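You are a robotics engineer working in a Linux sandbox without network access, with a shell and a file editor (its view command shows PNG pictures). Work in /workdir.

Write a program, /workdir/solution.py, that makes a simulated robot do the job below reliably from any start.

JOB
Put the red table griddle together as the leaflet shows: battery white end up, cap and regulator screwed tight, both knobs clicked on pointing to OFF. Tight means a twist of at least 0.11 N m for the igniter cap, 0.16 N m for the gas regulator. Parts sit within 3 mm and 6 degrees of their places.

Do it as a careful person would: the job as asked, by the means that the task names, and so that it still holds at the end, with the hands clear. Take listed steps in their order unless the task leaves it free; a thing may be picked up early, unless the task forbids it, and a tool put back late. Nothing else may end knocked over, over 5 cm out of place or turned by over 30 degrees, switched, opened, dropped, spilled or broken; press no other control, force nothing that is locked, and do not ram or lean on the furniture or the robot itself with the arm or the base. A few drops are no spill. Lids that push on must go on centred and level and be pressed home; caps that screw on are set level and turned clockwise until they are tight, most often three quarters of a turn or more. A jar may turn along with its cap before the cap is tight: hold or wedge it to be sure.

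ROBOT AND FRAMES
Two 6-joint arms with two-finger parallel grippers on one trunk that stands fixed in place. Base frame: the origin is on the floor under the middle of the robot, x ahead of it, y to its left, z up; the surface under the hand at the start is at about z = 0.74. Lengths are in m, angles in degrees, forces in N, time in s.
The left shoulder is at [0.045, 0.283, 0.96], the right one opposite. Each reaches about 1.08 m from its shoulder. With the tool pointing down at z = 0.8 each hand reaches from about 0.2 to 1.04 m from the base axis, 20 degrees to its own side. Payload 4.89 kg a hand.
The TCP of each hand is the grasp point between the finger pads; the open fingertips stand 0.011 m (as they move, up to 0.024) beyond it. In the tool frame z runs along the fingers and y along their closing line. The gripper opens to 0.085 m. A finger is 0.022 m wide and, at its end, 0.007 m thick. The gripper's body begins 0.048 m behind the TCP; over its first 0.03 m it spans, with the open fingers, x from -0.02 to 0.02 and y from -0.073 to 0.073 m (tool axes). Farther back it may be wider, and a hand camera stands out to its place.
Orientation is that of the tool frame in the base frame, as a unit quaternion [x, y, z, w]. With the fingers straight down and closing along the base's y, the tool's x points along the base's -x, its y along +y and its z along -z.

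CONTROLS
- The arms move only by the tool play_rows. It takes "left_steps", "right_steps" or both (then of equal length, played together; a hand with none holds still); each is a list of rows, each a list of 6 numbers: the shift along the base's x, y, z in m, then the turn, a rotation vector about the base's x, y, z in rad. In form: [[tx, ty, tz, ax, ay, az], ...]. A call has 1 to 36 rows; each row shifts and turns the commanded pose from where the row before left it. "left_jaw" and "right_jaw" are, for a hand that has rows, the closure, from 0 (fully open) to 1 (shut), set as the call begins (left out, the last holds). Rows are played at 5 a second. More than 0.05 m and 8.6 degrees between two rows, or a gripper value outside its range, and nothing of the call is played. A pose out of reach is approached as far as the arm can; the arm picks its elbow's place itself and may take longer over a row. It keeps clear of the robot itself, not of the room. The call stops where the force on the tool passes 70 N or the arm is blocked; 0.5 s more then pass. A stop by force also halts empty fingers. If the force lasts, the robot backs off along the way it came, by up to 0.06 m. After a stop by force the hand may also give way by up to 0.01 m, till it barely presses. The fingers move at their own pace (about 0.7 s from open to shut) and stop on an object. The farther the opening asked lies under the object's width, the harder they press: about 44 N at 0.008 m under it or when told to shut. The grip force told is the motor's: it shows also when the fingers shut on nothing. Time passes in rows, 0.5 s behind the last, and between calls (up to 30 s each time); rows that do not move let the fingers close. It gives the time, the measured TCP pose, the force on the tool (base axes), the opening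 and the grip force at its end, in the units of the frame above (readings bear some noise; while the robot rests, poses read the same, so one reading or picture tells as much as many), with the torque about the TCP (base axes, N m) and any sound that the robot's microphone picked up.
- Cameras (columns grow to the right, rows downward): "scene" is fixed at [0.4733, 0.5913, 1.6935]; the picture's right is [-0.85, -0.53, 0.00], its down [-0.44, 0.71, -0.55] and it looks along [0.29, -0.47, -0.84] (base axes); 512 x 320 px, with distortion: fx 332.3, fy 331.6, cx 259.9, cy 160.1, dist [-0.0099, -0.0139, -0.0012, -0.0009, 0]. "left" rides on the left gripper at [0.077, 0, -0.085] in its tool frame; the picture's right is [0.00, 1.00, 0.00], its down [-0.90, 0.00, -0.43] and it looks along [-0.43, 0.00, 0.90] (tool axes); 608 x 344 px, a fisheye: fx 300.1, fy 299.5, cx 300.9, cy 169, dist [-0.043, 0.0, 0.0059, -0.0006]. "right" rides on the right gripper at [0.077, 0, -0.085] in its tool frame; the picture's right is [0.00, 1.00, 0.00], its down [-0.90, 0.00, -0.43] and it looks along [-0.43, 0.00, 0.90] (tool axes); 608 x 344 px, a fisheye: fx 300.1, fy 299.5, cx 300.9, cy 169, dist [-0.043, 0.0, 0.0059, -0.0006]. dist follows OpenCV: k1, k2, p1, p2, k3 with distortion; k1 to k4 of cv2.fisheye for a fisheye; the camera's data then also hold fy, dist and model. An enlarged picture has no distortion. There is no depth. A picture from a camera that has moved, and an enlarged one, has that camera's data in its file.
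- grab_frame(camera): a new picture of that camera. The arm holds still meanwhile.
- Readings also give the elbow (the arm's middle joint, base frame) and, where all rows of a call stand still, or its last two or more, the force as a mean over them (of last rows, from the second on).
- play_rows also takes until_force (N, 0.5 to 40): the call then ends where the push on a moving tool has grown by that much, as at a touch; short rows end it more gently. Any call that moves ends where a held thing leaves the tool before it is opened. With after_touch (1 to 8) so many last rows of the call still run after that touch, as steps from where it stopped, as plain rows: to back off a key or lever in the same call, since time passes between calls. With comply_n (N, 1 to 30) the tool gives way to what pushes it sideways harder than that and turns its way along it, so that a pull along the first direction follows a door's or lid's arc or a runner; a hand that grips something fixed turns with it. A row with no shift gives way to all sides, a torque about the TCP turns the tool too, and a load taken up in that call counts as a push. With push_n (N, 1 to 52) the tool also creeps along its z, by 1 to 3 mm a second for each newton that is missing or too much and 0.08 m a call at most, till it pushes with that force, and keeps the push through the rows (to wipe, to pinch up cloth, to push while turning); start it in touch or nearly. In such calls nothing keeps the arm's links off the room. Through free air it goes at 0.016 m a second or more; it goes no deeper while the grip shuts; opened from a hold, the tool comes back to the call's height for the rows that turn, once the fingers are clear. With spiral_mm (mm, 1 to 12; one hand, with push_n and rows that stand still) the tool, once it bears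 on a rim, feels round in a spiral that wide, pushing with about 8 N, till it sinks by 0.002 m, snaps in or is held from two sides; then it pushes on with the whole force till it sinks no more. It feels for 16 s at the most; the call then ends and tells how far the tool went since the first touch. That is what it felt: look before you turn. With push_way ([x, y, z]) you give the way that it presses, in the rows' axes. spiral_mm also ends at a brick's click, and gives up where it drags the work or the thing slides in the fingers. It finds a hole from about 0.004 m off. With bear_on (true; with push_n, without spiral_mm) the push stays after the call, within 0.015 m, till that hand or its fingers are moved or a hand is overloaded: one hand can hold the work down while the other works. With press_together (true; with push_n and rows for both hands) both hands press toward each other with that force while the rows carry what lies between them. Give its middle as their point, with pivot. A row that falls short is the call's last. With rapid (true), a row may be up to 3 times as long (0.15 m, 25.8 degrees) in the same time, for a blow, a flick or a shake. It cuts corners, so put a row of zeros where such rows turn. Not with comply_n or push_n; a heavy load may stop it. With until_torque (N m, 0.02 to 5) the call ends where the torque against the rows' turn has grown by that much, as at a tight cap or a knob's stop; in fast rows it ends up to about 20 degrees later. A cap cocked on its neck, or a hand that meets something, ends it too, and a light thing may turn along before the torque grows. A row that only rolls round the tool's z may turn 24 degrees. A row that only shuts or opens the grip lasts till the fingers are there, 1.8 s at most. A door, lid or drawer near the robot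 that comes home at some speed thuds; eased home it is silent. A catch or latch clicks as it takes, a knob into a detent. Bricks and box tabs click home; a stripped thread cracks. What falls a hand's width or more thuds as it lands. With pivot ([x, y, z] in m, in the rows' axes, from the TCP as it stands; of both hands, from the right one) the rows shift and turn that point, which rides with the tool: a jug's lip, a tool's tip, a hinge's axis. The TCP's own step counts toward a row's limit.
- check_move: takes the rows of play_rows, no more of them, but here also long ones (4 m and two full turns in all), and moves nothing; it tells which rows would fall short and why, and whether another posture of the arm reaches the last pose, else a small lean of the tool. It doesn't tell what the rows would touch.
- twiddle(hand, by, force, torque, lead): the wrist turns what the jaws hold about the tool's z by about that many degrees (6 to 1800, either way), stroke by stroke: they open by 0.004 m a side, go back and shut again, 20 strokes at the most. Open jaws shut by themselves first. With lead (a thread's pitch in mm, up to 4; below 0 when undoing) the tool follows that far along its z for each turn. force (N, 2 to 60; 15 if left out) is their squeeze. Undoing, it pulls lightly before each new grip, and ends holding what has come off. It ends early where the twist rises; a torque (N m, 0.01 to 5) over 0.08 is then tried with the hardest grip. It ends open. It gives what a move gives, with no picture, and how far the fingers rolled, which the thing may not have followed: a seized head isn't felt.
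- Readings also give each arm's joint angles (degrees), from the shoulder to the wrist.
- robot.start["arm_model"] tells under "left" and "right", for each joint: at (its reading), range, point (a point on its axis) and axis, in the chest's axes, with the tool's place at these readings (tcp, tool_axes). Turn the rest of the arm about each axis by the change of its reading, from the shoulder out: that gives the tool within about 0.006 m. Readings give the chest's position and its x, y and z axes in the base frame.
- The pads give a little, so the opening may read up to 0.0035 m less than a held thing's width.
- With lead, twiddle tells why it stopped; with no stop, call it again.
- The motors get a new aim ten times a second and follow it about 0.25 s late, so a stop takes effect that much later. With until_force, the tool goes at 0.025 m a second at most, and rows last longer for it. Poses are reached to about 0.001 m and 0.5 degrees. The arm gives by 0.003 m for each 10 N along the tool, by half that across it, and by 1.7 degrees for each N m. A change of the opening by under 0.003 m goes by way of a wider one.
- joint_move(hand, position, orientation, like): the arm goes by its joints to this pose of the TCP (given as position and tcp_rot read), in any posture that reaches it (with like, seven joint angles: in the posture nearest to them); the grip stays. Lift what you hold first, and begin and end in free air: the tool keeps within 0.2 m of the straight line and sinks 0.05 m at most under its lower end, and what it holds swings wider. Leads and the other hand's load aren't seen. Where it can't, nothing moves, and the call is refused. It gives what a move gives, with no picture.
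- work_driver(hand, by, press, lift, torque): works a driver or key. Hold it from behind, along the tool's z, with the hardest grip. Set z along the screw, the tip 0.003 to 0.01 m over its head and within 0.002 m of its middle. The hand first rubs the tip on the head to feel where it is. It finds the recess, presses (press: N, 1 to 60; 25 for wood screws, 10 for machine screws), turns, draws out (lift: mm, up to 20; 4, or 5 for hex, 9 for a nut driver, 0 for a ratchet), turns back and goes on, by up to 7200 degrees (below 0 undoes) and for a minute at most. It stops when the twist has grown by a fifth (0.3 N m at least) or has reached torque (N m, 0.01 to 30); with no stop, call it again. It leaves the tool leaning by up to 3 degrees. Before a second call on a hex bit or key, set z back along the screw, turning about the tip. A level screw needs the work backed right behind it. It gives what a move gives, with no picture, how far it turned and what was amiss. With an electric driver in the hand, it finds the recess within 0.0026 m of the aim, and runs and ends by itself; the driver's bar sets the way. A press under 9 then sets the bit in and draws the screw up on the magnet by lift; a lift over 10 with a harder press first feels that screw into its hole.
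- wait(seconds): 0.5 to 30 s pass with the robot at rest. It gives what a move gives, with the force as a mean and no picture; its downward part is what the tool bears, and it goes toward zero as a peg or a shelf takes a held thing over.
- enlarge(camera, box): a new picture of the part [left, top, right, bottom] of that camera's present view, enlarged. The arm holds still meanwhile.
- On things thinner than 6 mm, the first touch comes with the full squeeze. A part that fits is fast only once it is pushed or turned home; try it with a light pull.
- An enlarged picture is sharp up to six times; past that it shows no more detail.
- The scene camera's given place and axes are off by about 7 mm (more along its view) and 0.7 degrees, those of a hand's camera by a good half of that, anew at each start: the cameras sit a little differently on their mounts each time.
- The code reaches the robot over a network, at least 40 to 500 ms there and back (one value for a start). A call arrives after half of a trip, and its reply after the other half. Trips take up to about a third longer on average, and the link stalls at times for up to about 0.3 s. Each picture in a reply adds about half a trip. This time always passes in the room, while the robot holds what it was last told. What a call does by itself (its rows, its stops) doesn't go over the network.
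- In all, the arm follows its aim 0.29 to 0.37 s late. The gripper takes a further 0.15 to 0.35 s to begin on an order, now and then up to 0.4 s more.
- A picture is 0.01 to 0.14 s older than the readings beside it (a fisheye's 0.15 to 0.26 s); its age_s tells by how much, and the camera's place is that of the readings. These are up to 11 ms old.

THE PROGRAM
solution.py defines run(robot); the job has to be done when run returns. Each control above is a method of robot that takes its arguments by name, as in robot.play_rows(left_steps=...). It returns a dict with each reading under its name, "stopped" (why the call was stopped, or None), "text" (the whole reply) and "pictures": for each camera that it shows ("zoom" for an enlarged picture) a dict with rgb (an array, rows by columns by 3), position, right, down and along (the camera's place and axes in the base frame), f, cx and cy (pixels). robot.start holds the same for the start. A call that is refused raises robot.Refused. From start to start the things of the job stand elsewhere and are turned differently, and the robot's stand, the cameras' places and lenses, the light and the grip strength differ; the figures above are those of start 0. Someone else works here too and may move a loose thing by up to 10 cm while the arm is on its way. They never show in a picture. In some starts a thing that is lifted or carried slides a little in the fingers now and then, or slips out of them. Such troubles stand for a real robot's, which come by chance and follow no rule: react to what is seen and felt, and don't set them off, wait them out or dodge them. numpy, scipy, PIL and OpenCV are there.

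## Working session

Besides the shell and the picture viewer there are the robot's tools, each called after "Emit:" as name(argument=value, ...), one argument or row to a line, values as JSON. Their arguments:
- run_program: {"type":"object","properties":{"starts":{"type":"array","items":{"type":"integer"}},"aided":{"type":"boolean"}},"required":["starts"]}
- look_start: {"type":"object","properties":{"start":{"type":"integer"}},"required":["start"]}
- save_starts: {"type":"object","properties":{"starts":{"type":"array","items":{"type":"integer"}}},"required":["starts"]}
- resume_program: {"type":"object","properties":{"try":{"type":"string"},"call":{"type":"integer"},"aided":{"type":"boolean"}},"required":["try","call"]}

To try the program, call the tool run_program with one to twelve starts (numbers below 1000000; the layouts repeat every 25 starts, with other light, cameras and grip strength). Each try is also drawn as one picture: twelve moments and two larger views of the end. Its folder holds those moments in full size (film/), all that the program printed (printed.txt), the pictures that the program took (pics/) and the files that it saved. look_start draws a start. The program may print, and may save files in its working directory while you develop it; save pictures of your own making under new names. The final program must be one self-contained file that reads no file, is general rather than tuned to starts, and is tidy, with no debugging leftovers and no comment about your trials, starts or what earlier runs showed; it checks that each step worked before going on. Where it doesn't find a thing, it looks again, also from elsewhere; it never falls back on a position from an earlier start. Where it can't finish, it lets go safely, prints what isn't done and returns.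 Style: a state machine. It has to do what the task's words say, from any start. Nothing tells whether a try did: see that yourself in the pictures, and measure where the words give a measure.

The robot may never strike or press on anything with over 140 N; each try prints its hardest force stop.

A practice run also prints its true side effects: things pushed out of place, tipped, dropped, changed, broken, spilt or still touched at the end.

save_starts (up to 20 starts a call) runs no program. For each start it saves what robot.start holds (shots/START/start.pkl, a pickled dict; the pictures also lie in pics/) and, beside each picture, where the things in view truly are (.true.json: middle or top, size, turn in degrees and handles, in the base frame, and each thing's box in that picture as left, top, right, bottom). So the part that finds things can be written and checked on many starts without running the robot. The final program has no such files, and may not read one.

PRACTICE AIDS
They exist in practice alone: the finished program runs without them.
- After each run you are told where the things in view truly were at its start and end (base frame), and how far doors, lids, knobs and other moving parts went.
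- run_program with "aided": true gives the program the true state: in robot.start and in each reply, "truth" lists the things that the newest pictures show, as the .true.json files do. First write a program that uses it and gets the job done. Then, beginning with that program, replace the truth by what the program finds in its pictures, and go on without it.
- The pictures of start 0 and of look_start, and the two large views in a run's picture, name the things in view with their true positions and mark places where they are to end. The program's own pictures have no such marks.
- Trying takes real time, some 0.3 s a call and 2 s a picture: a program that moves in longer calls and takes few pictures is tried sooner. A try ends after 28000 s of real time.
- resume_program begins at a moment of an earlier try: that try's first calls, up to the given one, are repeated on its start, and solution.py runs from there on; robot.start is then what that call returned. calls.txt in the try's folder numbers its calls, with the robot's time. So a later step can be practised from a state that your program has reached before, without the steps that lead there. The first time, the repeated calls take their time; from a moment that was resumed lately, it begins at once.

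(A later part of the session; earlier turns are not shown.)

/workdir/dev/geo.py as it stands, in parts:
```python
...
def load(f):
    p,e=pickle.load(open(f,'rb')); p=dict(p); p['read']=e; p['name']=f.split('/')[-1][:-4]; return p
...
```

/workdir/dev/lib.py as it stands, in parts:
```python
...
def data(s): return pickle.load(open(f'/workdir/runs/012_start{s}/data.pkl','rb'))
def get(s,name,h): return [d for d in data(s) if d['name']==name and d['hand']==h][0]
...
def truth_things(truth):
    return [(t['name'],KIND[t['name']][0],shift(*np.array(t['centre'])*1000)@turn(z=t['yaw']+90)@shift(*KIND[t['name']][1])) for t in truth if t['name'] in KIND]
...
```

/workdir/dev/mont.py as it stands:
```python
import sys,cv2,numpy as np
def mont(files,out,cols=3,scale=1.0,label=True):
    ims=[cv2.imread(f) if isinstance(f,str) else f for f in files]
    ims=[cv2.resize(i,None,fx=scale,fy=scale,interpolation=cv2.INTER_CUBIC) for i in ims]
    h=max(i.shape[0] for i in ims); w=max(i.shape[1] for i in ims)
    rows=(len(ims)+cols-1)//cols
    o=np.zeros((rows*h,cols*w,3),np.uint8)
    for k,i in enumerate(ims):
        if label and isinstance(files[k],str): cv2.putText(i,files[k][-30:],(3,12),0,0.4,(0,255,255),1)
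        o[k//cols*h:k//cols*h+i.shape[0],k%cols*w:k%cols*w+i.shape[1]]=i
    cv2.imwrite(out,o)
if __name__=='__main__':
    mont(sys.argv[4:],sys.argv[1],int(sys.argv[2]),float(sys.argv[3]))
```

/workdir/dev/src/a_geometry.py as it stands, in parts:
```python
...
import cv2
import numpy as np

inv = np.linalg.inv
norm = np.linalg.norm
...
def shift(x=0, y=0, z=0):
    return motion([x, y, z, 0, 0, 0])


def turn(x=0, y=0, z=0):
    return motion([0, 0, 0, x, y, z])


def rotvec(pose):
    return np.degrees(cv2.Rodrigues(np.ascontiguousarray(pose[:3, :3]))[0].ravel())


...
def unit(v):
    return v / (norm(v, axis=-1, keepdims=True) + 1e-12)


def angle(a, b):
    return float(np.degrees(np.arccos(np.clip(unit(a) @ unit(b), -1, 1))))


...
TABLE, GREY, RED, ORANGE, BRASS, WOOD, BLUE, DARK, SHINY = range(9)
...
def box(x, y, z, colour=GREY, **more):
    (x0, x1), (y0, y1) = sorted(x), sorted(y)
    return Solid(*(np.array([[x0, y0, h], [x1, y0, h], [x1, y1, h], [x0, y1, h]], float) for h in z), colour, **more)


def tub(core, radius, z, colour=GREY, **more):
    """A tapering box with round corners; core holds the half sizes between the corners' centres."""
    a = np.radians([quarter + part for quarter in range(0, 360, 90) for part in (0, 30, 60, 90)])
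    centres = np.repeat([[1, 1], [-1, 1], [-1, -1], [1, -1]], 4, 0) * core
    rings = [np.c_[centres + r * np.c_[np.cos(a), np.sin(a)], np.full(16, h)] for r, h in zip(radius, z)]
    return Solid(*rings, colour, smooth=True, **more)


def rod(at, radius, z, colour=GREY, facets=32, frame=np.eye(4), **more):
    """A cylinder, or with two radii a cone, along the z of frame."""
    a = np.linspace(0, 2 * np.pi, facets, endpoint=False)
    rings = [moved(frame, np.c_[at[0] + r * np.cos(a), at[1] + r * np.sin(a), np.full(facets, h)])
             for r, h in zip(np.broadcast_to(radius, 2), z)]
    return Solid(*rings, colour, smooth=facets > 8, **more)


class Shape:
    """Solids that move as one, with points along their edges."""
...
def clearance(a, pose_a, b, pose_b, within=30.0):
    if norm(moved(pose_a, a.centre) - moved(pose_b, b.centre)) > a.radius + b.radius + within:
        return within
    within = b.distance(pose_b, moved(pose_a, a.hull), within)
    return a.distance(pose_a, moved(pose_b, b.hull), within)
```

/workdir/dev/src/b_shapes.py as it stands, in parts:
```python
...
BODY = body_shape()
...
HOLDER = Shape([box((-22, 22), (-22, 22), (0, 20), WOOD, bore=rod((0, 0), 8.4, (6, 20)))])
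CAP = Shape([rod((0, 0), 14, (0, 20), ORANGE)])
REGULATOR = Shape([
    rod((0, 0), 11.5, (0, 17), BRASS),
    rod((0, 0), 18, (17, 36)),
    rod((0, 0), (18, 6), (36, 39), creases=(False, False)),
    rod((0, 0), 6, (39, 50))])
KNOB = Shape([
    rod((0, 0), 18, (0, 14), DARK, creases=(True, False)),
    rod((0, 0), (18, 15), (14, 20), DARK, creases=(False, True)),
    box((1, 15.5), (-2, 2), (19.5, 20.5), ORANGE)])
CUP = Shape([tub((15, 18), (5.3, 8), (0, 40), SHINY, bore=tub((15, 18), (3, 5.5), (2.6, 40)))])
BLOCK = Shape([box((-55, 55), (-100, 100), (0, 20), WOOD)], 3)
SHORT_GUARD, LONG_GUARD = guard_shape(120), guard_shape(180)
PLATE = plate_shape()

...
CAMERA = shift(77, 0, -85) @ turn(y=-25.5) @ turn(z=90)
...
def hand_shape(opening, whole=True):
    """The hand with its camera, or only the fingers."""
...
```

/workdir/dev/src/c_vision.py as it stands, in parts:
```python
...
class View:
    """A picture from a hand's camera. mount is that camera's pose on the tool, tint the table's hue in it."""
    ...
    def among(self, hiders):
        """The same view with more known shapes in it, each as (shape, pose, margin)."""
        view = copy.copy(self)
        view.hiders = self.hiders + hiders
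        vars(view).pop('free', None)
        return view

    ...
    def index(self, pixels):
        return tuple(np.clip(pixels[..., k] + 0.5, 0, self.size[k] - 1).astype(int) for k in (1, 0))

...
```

View /workdir/dev/m.png

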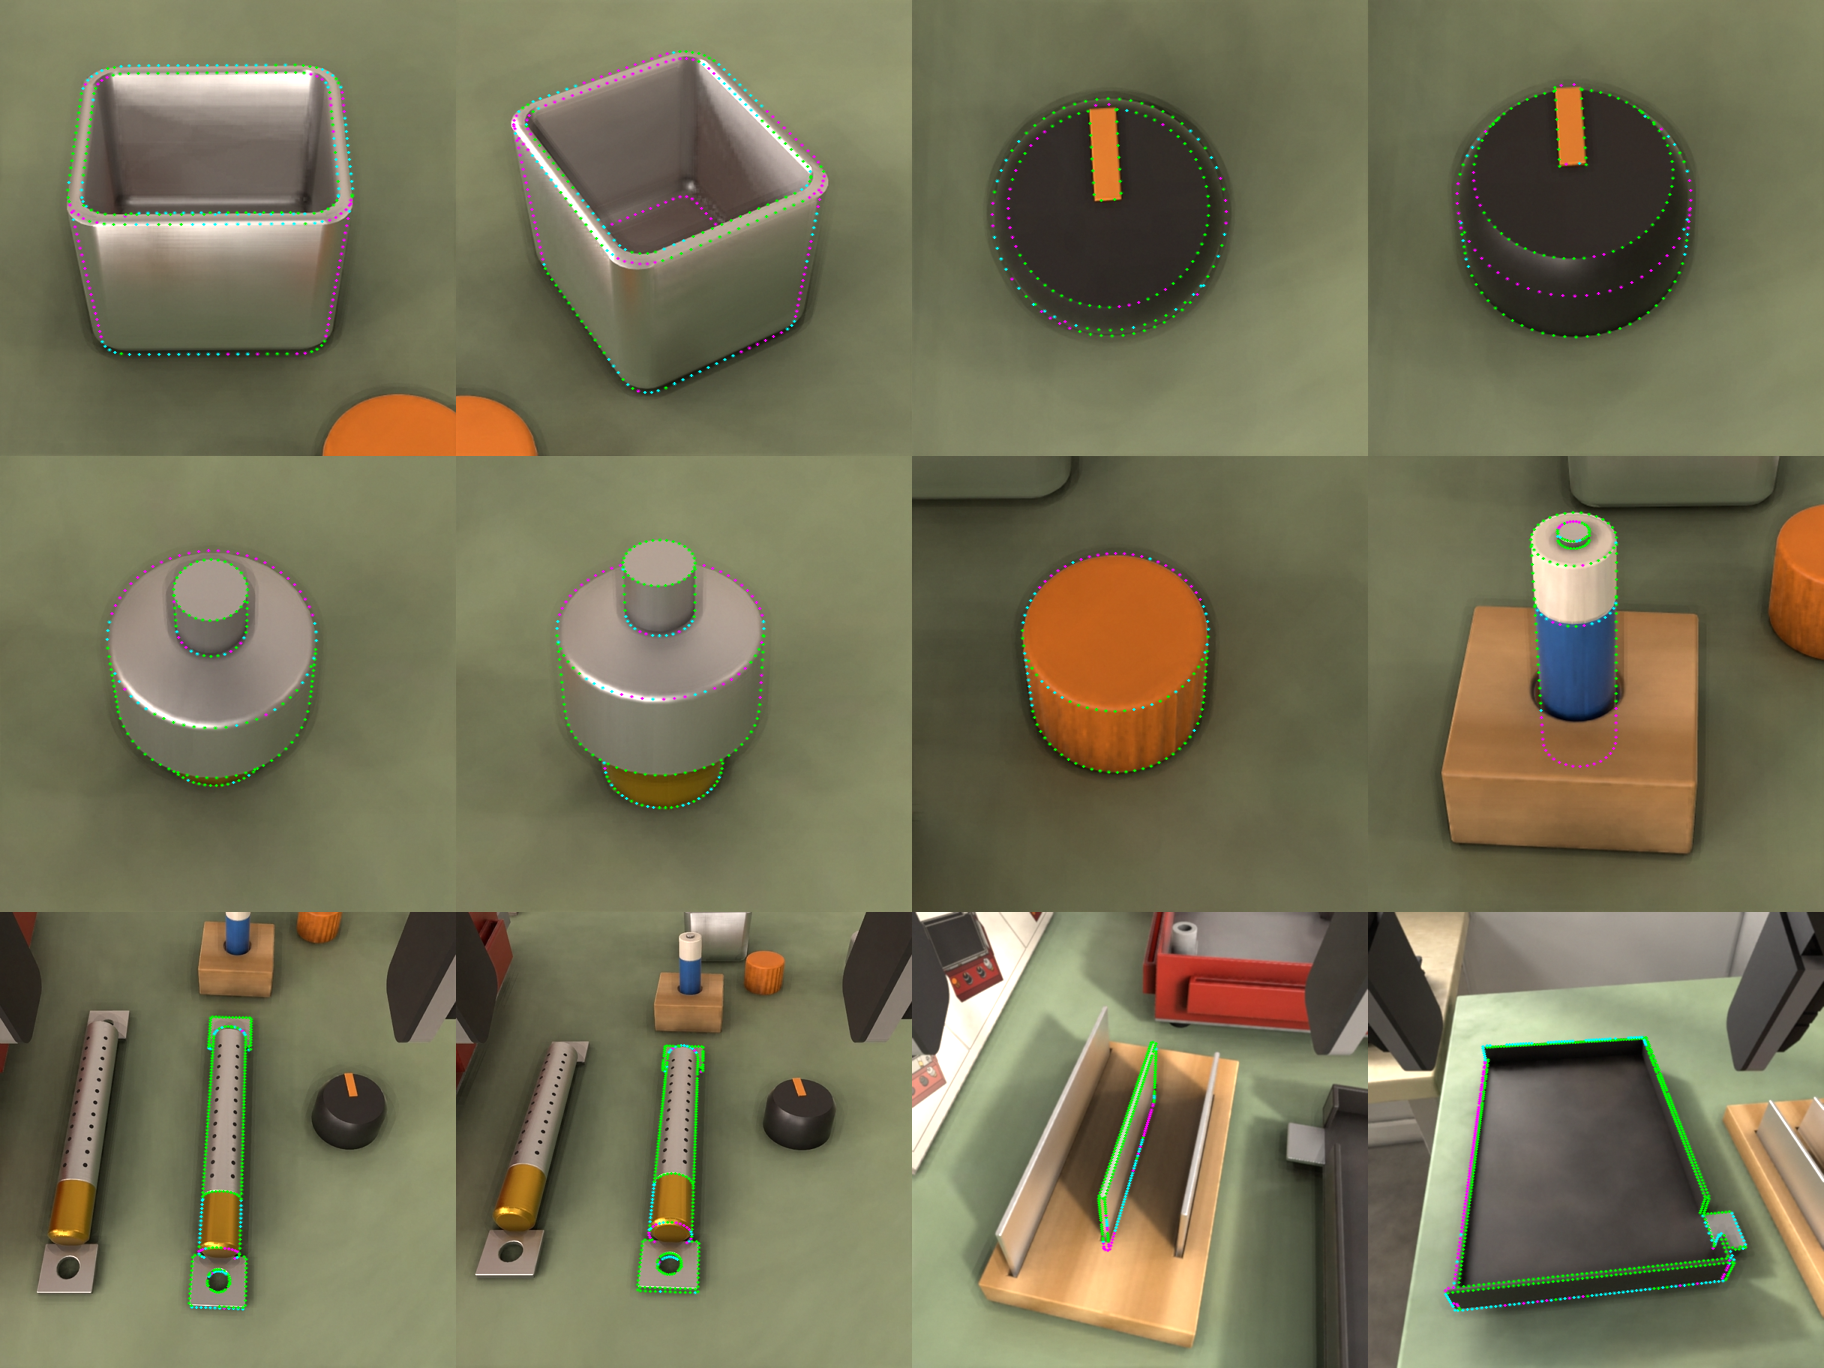

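```bash
cd /workdir/dev && python - <<'E'
s=open('src/b_shapes.py').read()
a=s.index('CAP ='); b=s.index('BLOCK =')
s=s[:a]+'''CAP = Shape([
    rod((0, 0), 14, (0, 19.1), ORANGE, creases=(True, False)),
    rod((0, 0), (13.7, 13.2), (18.7, 20), ORANGE, creases=(False, False))])
REGULATOR = Shape([
    rod((0, 0), 11.5, (0, 17), BRASS),
    rod((0, 0), 18, (17, 35.3), creases=(True, False)),
    rod((0, 0), (17.6, 6), (35, 39.4), creases=(False, False)),
    rod((0, 0), 6, (39, 50), creases=(False, True))])
KNOB = Shape([
    rod((0, 0), 17.8, (0, 14), DARK, creases=(True, False)),
    rod((0, 0), (17.5, 15), (13.7, 20), DARK, creases=(False, True)),
    box((1, 15.5), (-2, 2), (19.5, 20.5), ORANGE)])
CUP = Shape([tub((16, 19), (5.3, 7), (0.8, 39.7), SHINY, bore=tub((16, 19), (3, 4.7), (2.6, 39.7)))])
'''+s[b:]
open('src/b_shapes.py','w').write(s)
E
cat > src/d_hand.py <<'E'


# ---------------------------------------------------------------- the arms

DOWN = turn(y=180)
WIDE_BOX, NEAR_BOX = [131, 2, 471, 342], [186, 110, 416, 340]
STILL = [0.0] * 6


class Trouble(Exception):
    """A step did not work."""


def heading(tool):
    """The turn of the closing line about the upright."""
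    return float(np.degrees(np.arctan2(-tool[0, 1], tool[1, 1])))


def raised(pose, height):
    return shift(z=height) @ pose


def between(start, end, share):
    """A pose on the way; the heading never passes the wrist's end stop."""
    first, last = (turn(z=-heading(pose)) @ pose for pose in (start, end))
    pose = (turn(z=heading(start) + share * (heading(end) - heading(start)))
            @ turn(*share * rotvec(last @ inv(first))) @ first)
    pose[:3, 3] = start[:3, 3] + share * (end[:3, 3] - start[:3, 3])
    return pose


def rows_between(start, end, step):
    swing = abs(heading(end) - heading(start)) + angle(start[:3, 2], end[:3, 2])
    count = int(max(norm(end[:3, 3] - start[:3, 3]) / step, swing / min(7.5, 0.3 * step))) + 1
    poses = [between(start, end, share) for share in np.linspace(0, 1, count + 1)]
    return [np.r_[(b - a)[:3, 3] / 1000, np.radians(rotvec(b @ inv(a)))].tolist() for a, b in zip(poses, poses[1:])]


class Hand:
    """One arm with its gripper and camera. Its pose is the reading, corrected by the last picture's place."""

    def __init__(self, robot, side):
        self.robot, self.side = robot, side
        self.sign = 1 if side == 'left' else -1
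        axes = np.array(robot.start['chest axes']).T
        self.shoulder = 1000 * (axes @ robot.start['arm_model'][side]['point'][0] + robot.start['chest position'])
        self.mount, self.tint, self.bias, self.holding = CAMERA, None, np.eye(4), False
        self.read(robot.start)
        self.home = shift(620, 400 * self.sign, TABLE_TOP + 300) @ DOWN

    def read(self, reply):
        self.reading = np.eye(4)
        self.reading[:3, :3] = Rotation.from_quat(reply[self.side + '_tcp_rot']).as_matrix()
        self.reading[:3, 3] = 1000 * np.array(reply[self.side + '_position'])
        self.opening = 1000 * reply[self.side + '_gripper_width']
        self.force = np.array(reply[self.side + '_wrist_force'])
        self.stopped, self.text = reply['stopped'] or '', reply['text']

    @property
    def pose(self):
        return self.bias @ self.reading

    def slack(self, tool):
        """How far the arm is from stretching out or from the wrist's end stop at this pose; below 0 is out of reach."""
        wrist = tool[:3, 3] - 242 * tool[:3, 2] - self.shoulder
        if norm(wrist[:2]) < 330:
            return -1.0
        pan = np.arctan2(wrist[1], wrist[0]) + self.sign * np.arcsin(133.7 / norm(wrist[:2]))
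        ahead, across = np.array([np.cos(pan), np.sin(pan), 0]), np.array([-np.sin(pan), np.cos(pan), 0])
        wrist = wrist - 100 * unit(np.cross(tool[:3, 2], across))
        roll = max(abs(heading(tool) - np.degrees(pan)), abs(heading(tool)))
        return min(808 - np.hypot(wrist @ ahead, wrist[2]), 2 * (160 - roll))

    def play(self, rows, opening=None, **options):
        if opening is not None:
            options[self.side + '_jaw'] = float(np.clip(1 - opening / 85, 0, 1))
        for part in np.array_split(rows, (len(rows) + 35) // 36):
            self.read(self.robot.play_rows(**{self.side + '_steps': part.tolist()}, **options))
            if self.stopped:
                break

    def move(self, *poses, step=45.0, **options):
        """Goes through the poses, halting at each; tells whether it got to the end."""
        rows = []
        for start, end in zip((self.pose,) + poses, poses):
            rows += [STILL] * bool(rows) + rows_between(start, end, step)
        self.play(rows, **options)
        return not self.stopped

    def go(self, *poses, **options):
        if not self.move(*poses, **options) and norm((self.pose - poses[-1])[:3, 3]) > 3:
            raise Trouble(f'the {self.side} hand was stopped: {self.stopped}')

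    def settle(self, pose, within):
        """Makes up for the arm's scatter."""
        for _ in range(4):
            if norm((self.pose - pose)[:2, 3]) < within and abs(self.pose[2, 3] - pose[2, 3]) < 1.5:
                break
            self.go(pose)

    def set_jaws(self, opening):
        self.play([STILL], opening)

    def picture(self, box):
        return self.robot.enlarge(camera=self.side, box=box)['pictures']['zoom']

    def look(self, box=None):
        picture = self.picture(box) if box else self.robot.grab_frame(camera=self.side)['pictures'][self.side]
        view = View(picture, self.mount, self.tint)
        self.tint, self.bias = view.tint, view.tool @ inv(self.reading)
        return view.among([(hand_shape(self.opening, False), view.tool, 0.7)])
E
sed -i 's/^import numpy as np$/import numpy as np\nfrom scipy.spatial.transform import Rotation/' src/a_geometry.py
cat > t6.py <<'E'
from lib import *
class R: start=pickle.load(open('/workdir/shots/0/start.pkl','rb'))
H={h:Hand(R,h) for h in('left','right')}
# compare with elbow readings
for d in data(0):
    h=H[d['hand']]; h.read(dict(d['read'],text='')); el=d['read'][h.side+'_joint angles'][3]
    if d['name'][0]=='b': print(round(808-h.slack(h.pose)),round(np.sqrt(425**2+392**2+2*425*392*np.cos(np.radians(el)))),round(heading(h.pose)),end=' | ')
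print()
for s in range(12):
    th=truth_things(get(s,'s1','right')['truth']+[t for t in get(s,'s1','left')['truth']]+get(s,'s2','right')['truth'])
    P={sh:T for _,sh,T in th}; B=P[BODY]; out=[]
    need=next(d for d in np.arange(0,150,5) if H['left'].slack(B@shift(-d+95.6,28,33+40+24+35)@turn(z=90)@DOWN)>0 and H['right'].slack(B@shift(-d-133,110,58+5+24+45)@DOWN)>0)
    for a in(-15,-8,0,8,15):
        out.append(min((round(clearance(BODY,B@turn(z=a)@shift(-need*k)@turn(z=-a),sh,T)),n[-5:]) for n,sh,T in th if sh is not BODY for k in(.33,.66,1)))
    print(s,'body',B[:2,3].round(),round(heading(B)),'need',need,out)
    K=P[BLOCK]; out=[]
    need2=next(d for d in np.arange(0,150,5) if H['left'].slack(K@shift(-d+40,0,6+40+24+40)@turn(z=90)@DOWN)>0)
    th=[(n,sh,T if sh is not BODY else B@shift(-need)) for n,sh,T in th]
    for a in(-30,-15,0,15,30):
        out.append(min((round(clearance(BLOCK,K@turn(z=a)@shift(-need2*k)@turn(z=-a),sh,T)),n[-5:]) for n,sh,T in th if sh in(BODY,PLATE) for k in(.33,.66,1)))
    print('    block',K[:2,3].round(),round(heading(K)),'need',need2,out)
E
python t6.py
```

```text
758 758 0 | 713 713 60 | 786 785 100 | 535 536 20 | 679 679 0 | 659 659 -60 | 747 747 -100 | 528 452 -20 | 
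0 body [852.  77.] 3 need 40 [(26, 'block'), (29, ' tube'), (26, ' tube'), (20, ' tube'), (17, ' tube')]
    block [926. 364.] -3 need 5 [(30, ' body'), (30, ' body'), (30, ' body'), (30, ' body'), (30, ' body')]
1 body [868.  89.] -2 need 55 [(29, 'plate'), (30, ' knob'), (30, ' knob'), (30, ' knob'), (27, ' tube')]
    block [959. 401.] 9 need 35 [(25, 'plate'), (23, 'plate'), (21, 'plate'), (22, 'plate'), (26, 'plate')]
2 body [887.  84.] 2 need 75 [(21, 'block'), (27, 'block'), (30, ' knob'), (28, ' tube'), (21, ' tube')]
    block [969. 375.] 10 need 45 [(30, ' body'), (25, 'plate'), (23, 'plate'), (22, ' body'), (13, ' body')]
3 body [871. 102.] 3 need 50 [(17, 'plate'), (22, 'plate'), (23, ' tube'), (18, ' tube'), (15, ' tube')]
    block [978. 424.] -6 need 55 [(30, ' body'), (30, ' body'), (30, ' body'), (30, ' body'), (30, ' body')]
4 body [791.  80.] 3 need 0 [(27, ' tube'), (27, ' tube'), (27, ' tube'), (27, ' tube'), (27, ' tube')]
    block [958. 424.] -16 need 35 [(22, 'plate'), (17, 'plate'), (14, 'plate'), (13, 'plate'), (9, 'plate')]
5 body [811.  92.] -1 need 0 [(30, ' knob'), (30, ' knob'), (30, ' knob'), (30, ' knob'), (30, ' knob')]
    block [961. 403.] -13 need 35 [(20, 'plate'), (15, 'plate'), (13, 'plate'), (13, 'plate'), (15, 'plate')]
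6 body [894.  77.] 1 need 85 [(30, ' knob'), (30, ' knob'), (22, ' tube'), (15, ' tube'), (9, ' tube')]
    block [986. 403.] 4 need 60 [(29, 'plate'), (23, 'plate'), (21, 'plate'), (23, 'plate'), (29, 'plate')]
7 body [822.  92.] -1 need 10 [(21, 'older'), (21, 'older'), (20, 'older'), (19, 'older'), (18, 'older')]
    block [936. 440.] 3 need 10 [(30, ' body'), (30, ' body'), (30, ' body'), (30, ' body'), (30, ' body')]
8 body [803.  78.] -6 need 0 [(30, ' knob'), (30, ' knob'), (30, ' knob'), (30, ' knob'), (30, ' knob')]
    block [966. 399.] 8 need 40 [(30, ' body'), (30, ' body'), (30, ' body'), (30, ' body'), (30, ' body')]
9 body [812. 104.] -2 need 0 [(30, ' knob'), (30, ' knob'), (30, ' knob'), (30, ' knob'), (30, ' knob')]
    block [922. 438.] 9 need 0 [(30, ' body'), (30, ' body'), (30, ' body'), (30, ' body'), (30, ' body')]
10 body [880.  81.] -7 need 75 [(30, ' knob'), (30, ' knob'), (30, ' knob'), (27, ' tube'), (24, ' tube')]
    block [919. 404.] -6 need 0 [(30, ' body'), (30, ' body'), (30, ' body'), (30, ' body'), (30, ' body')]
11 body [824.  82.] -1 need 15 [(30, ' knob'), (30, ' knob'), (30, ' knob'), (30, ' knob'), (30, ' knob')]
    block [966. 381.] -5 need 40 [(30, ' body'), (28, 'plate'), (27, 'plate'), (28, 'plate'), (30, ' body')]
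```

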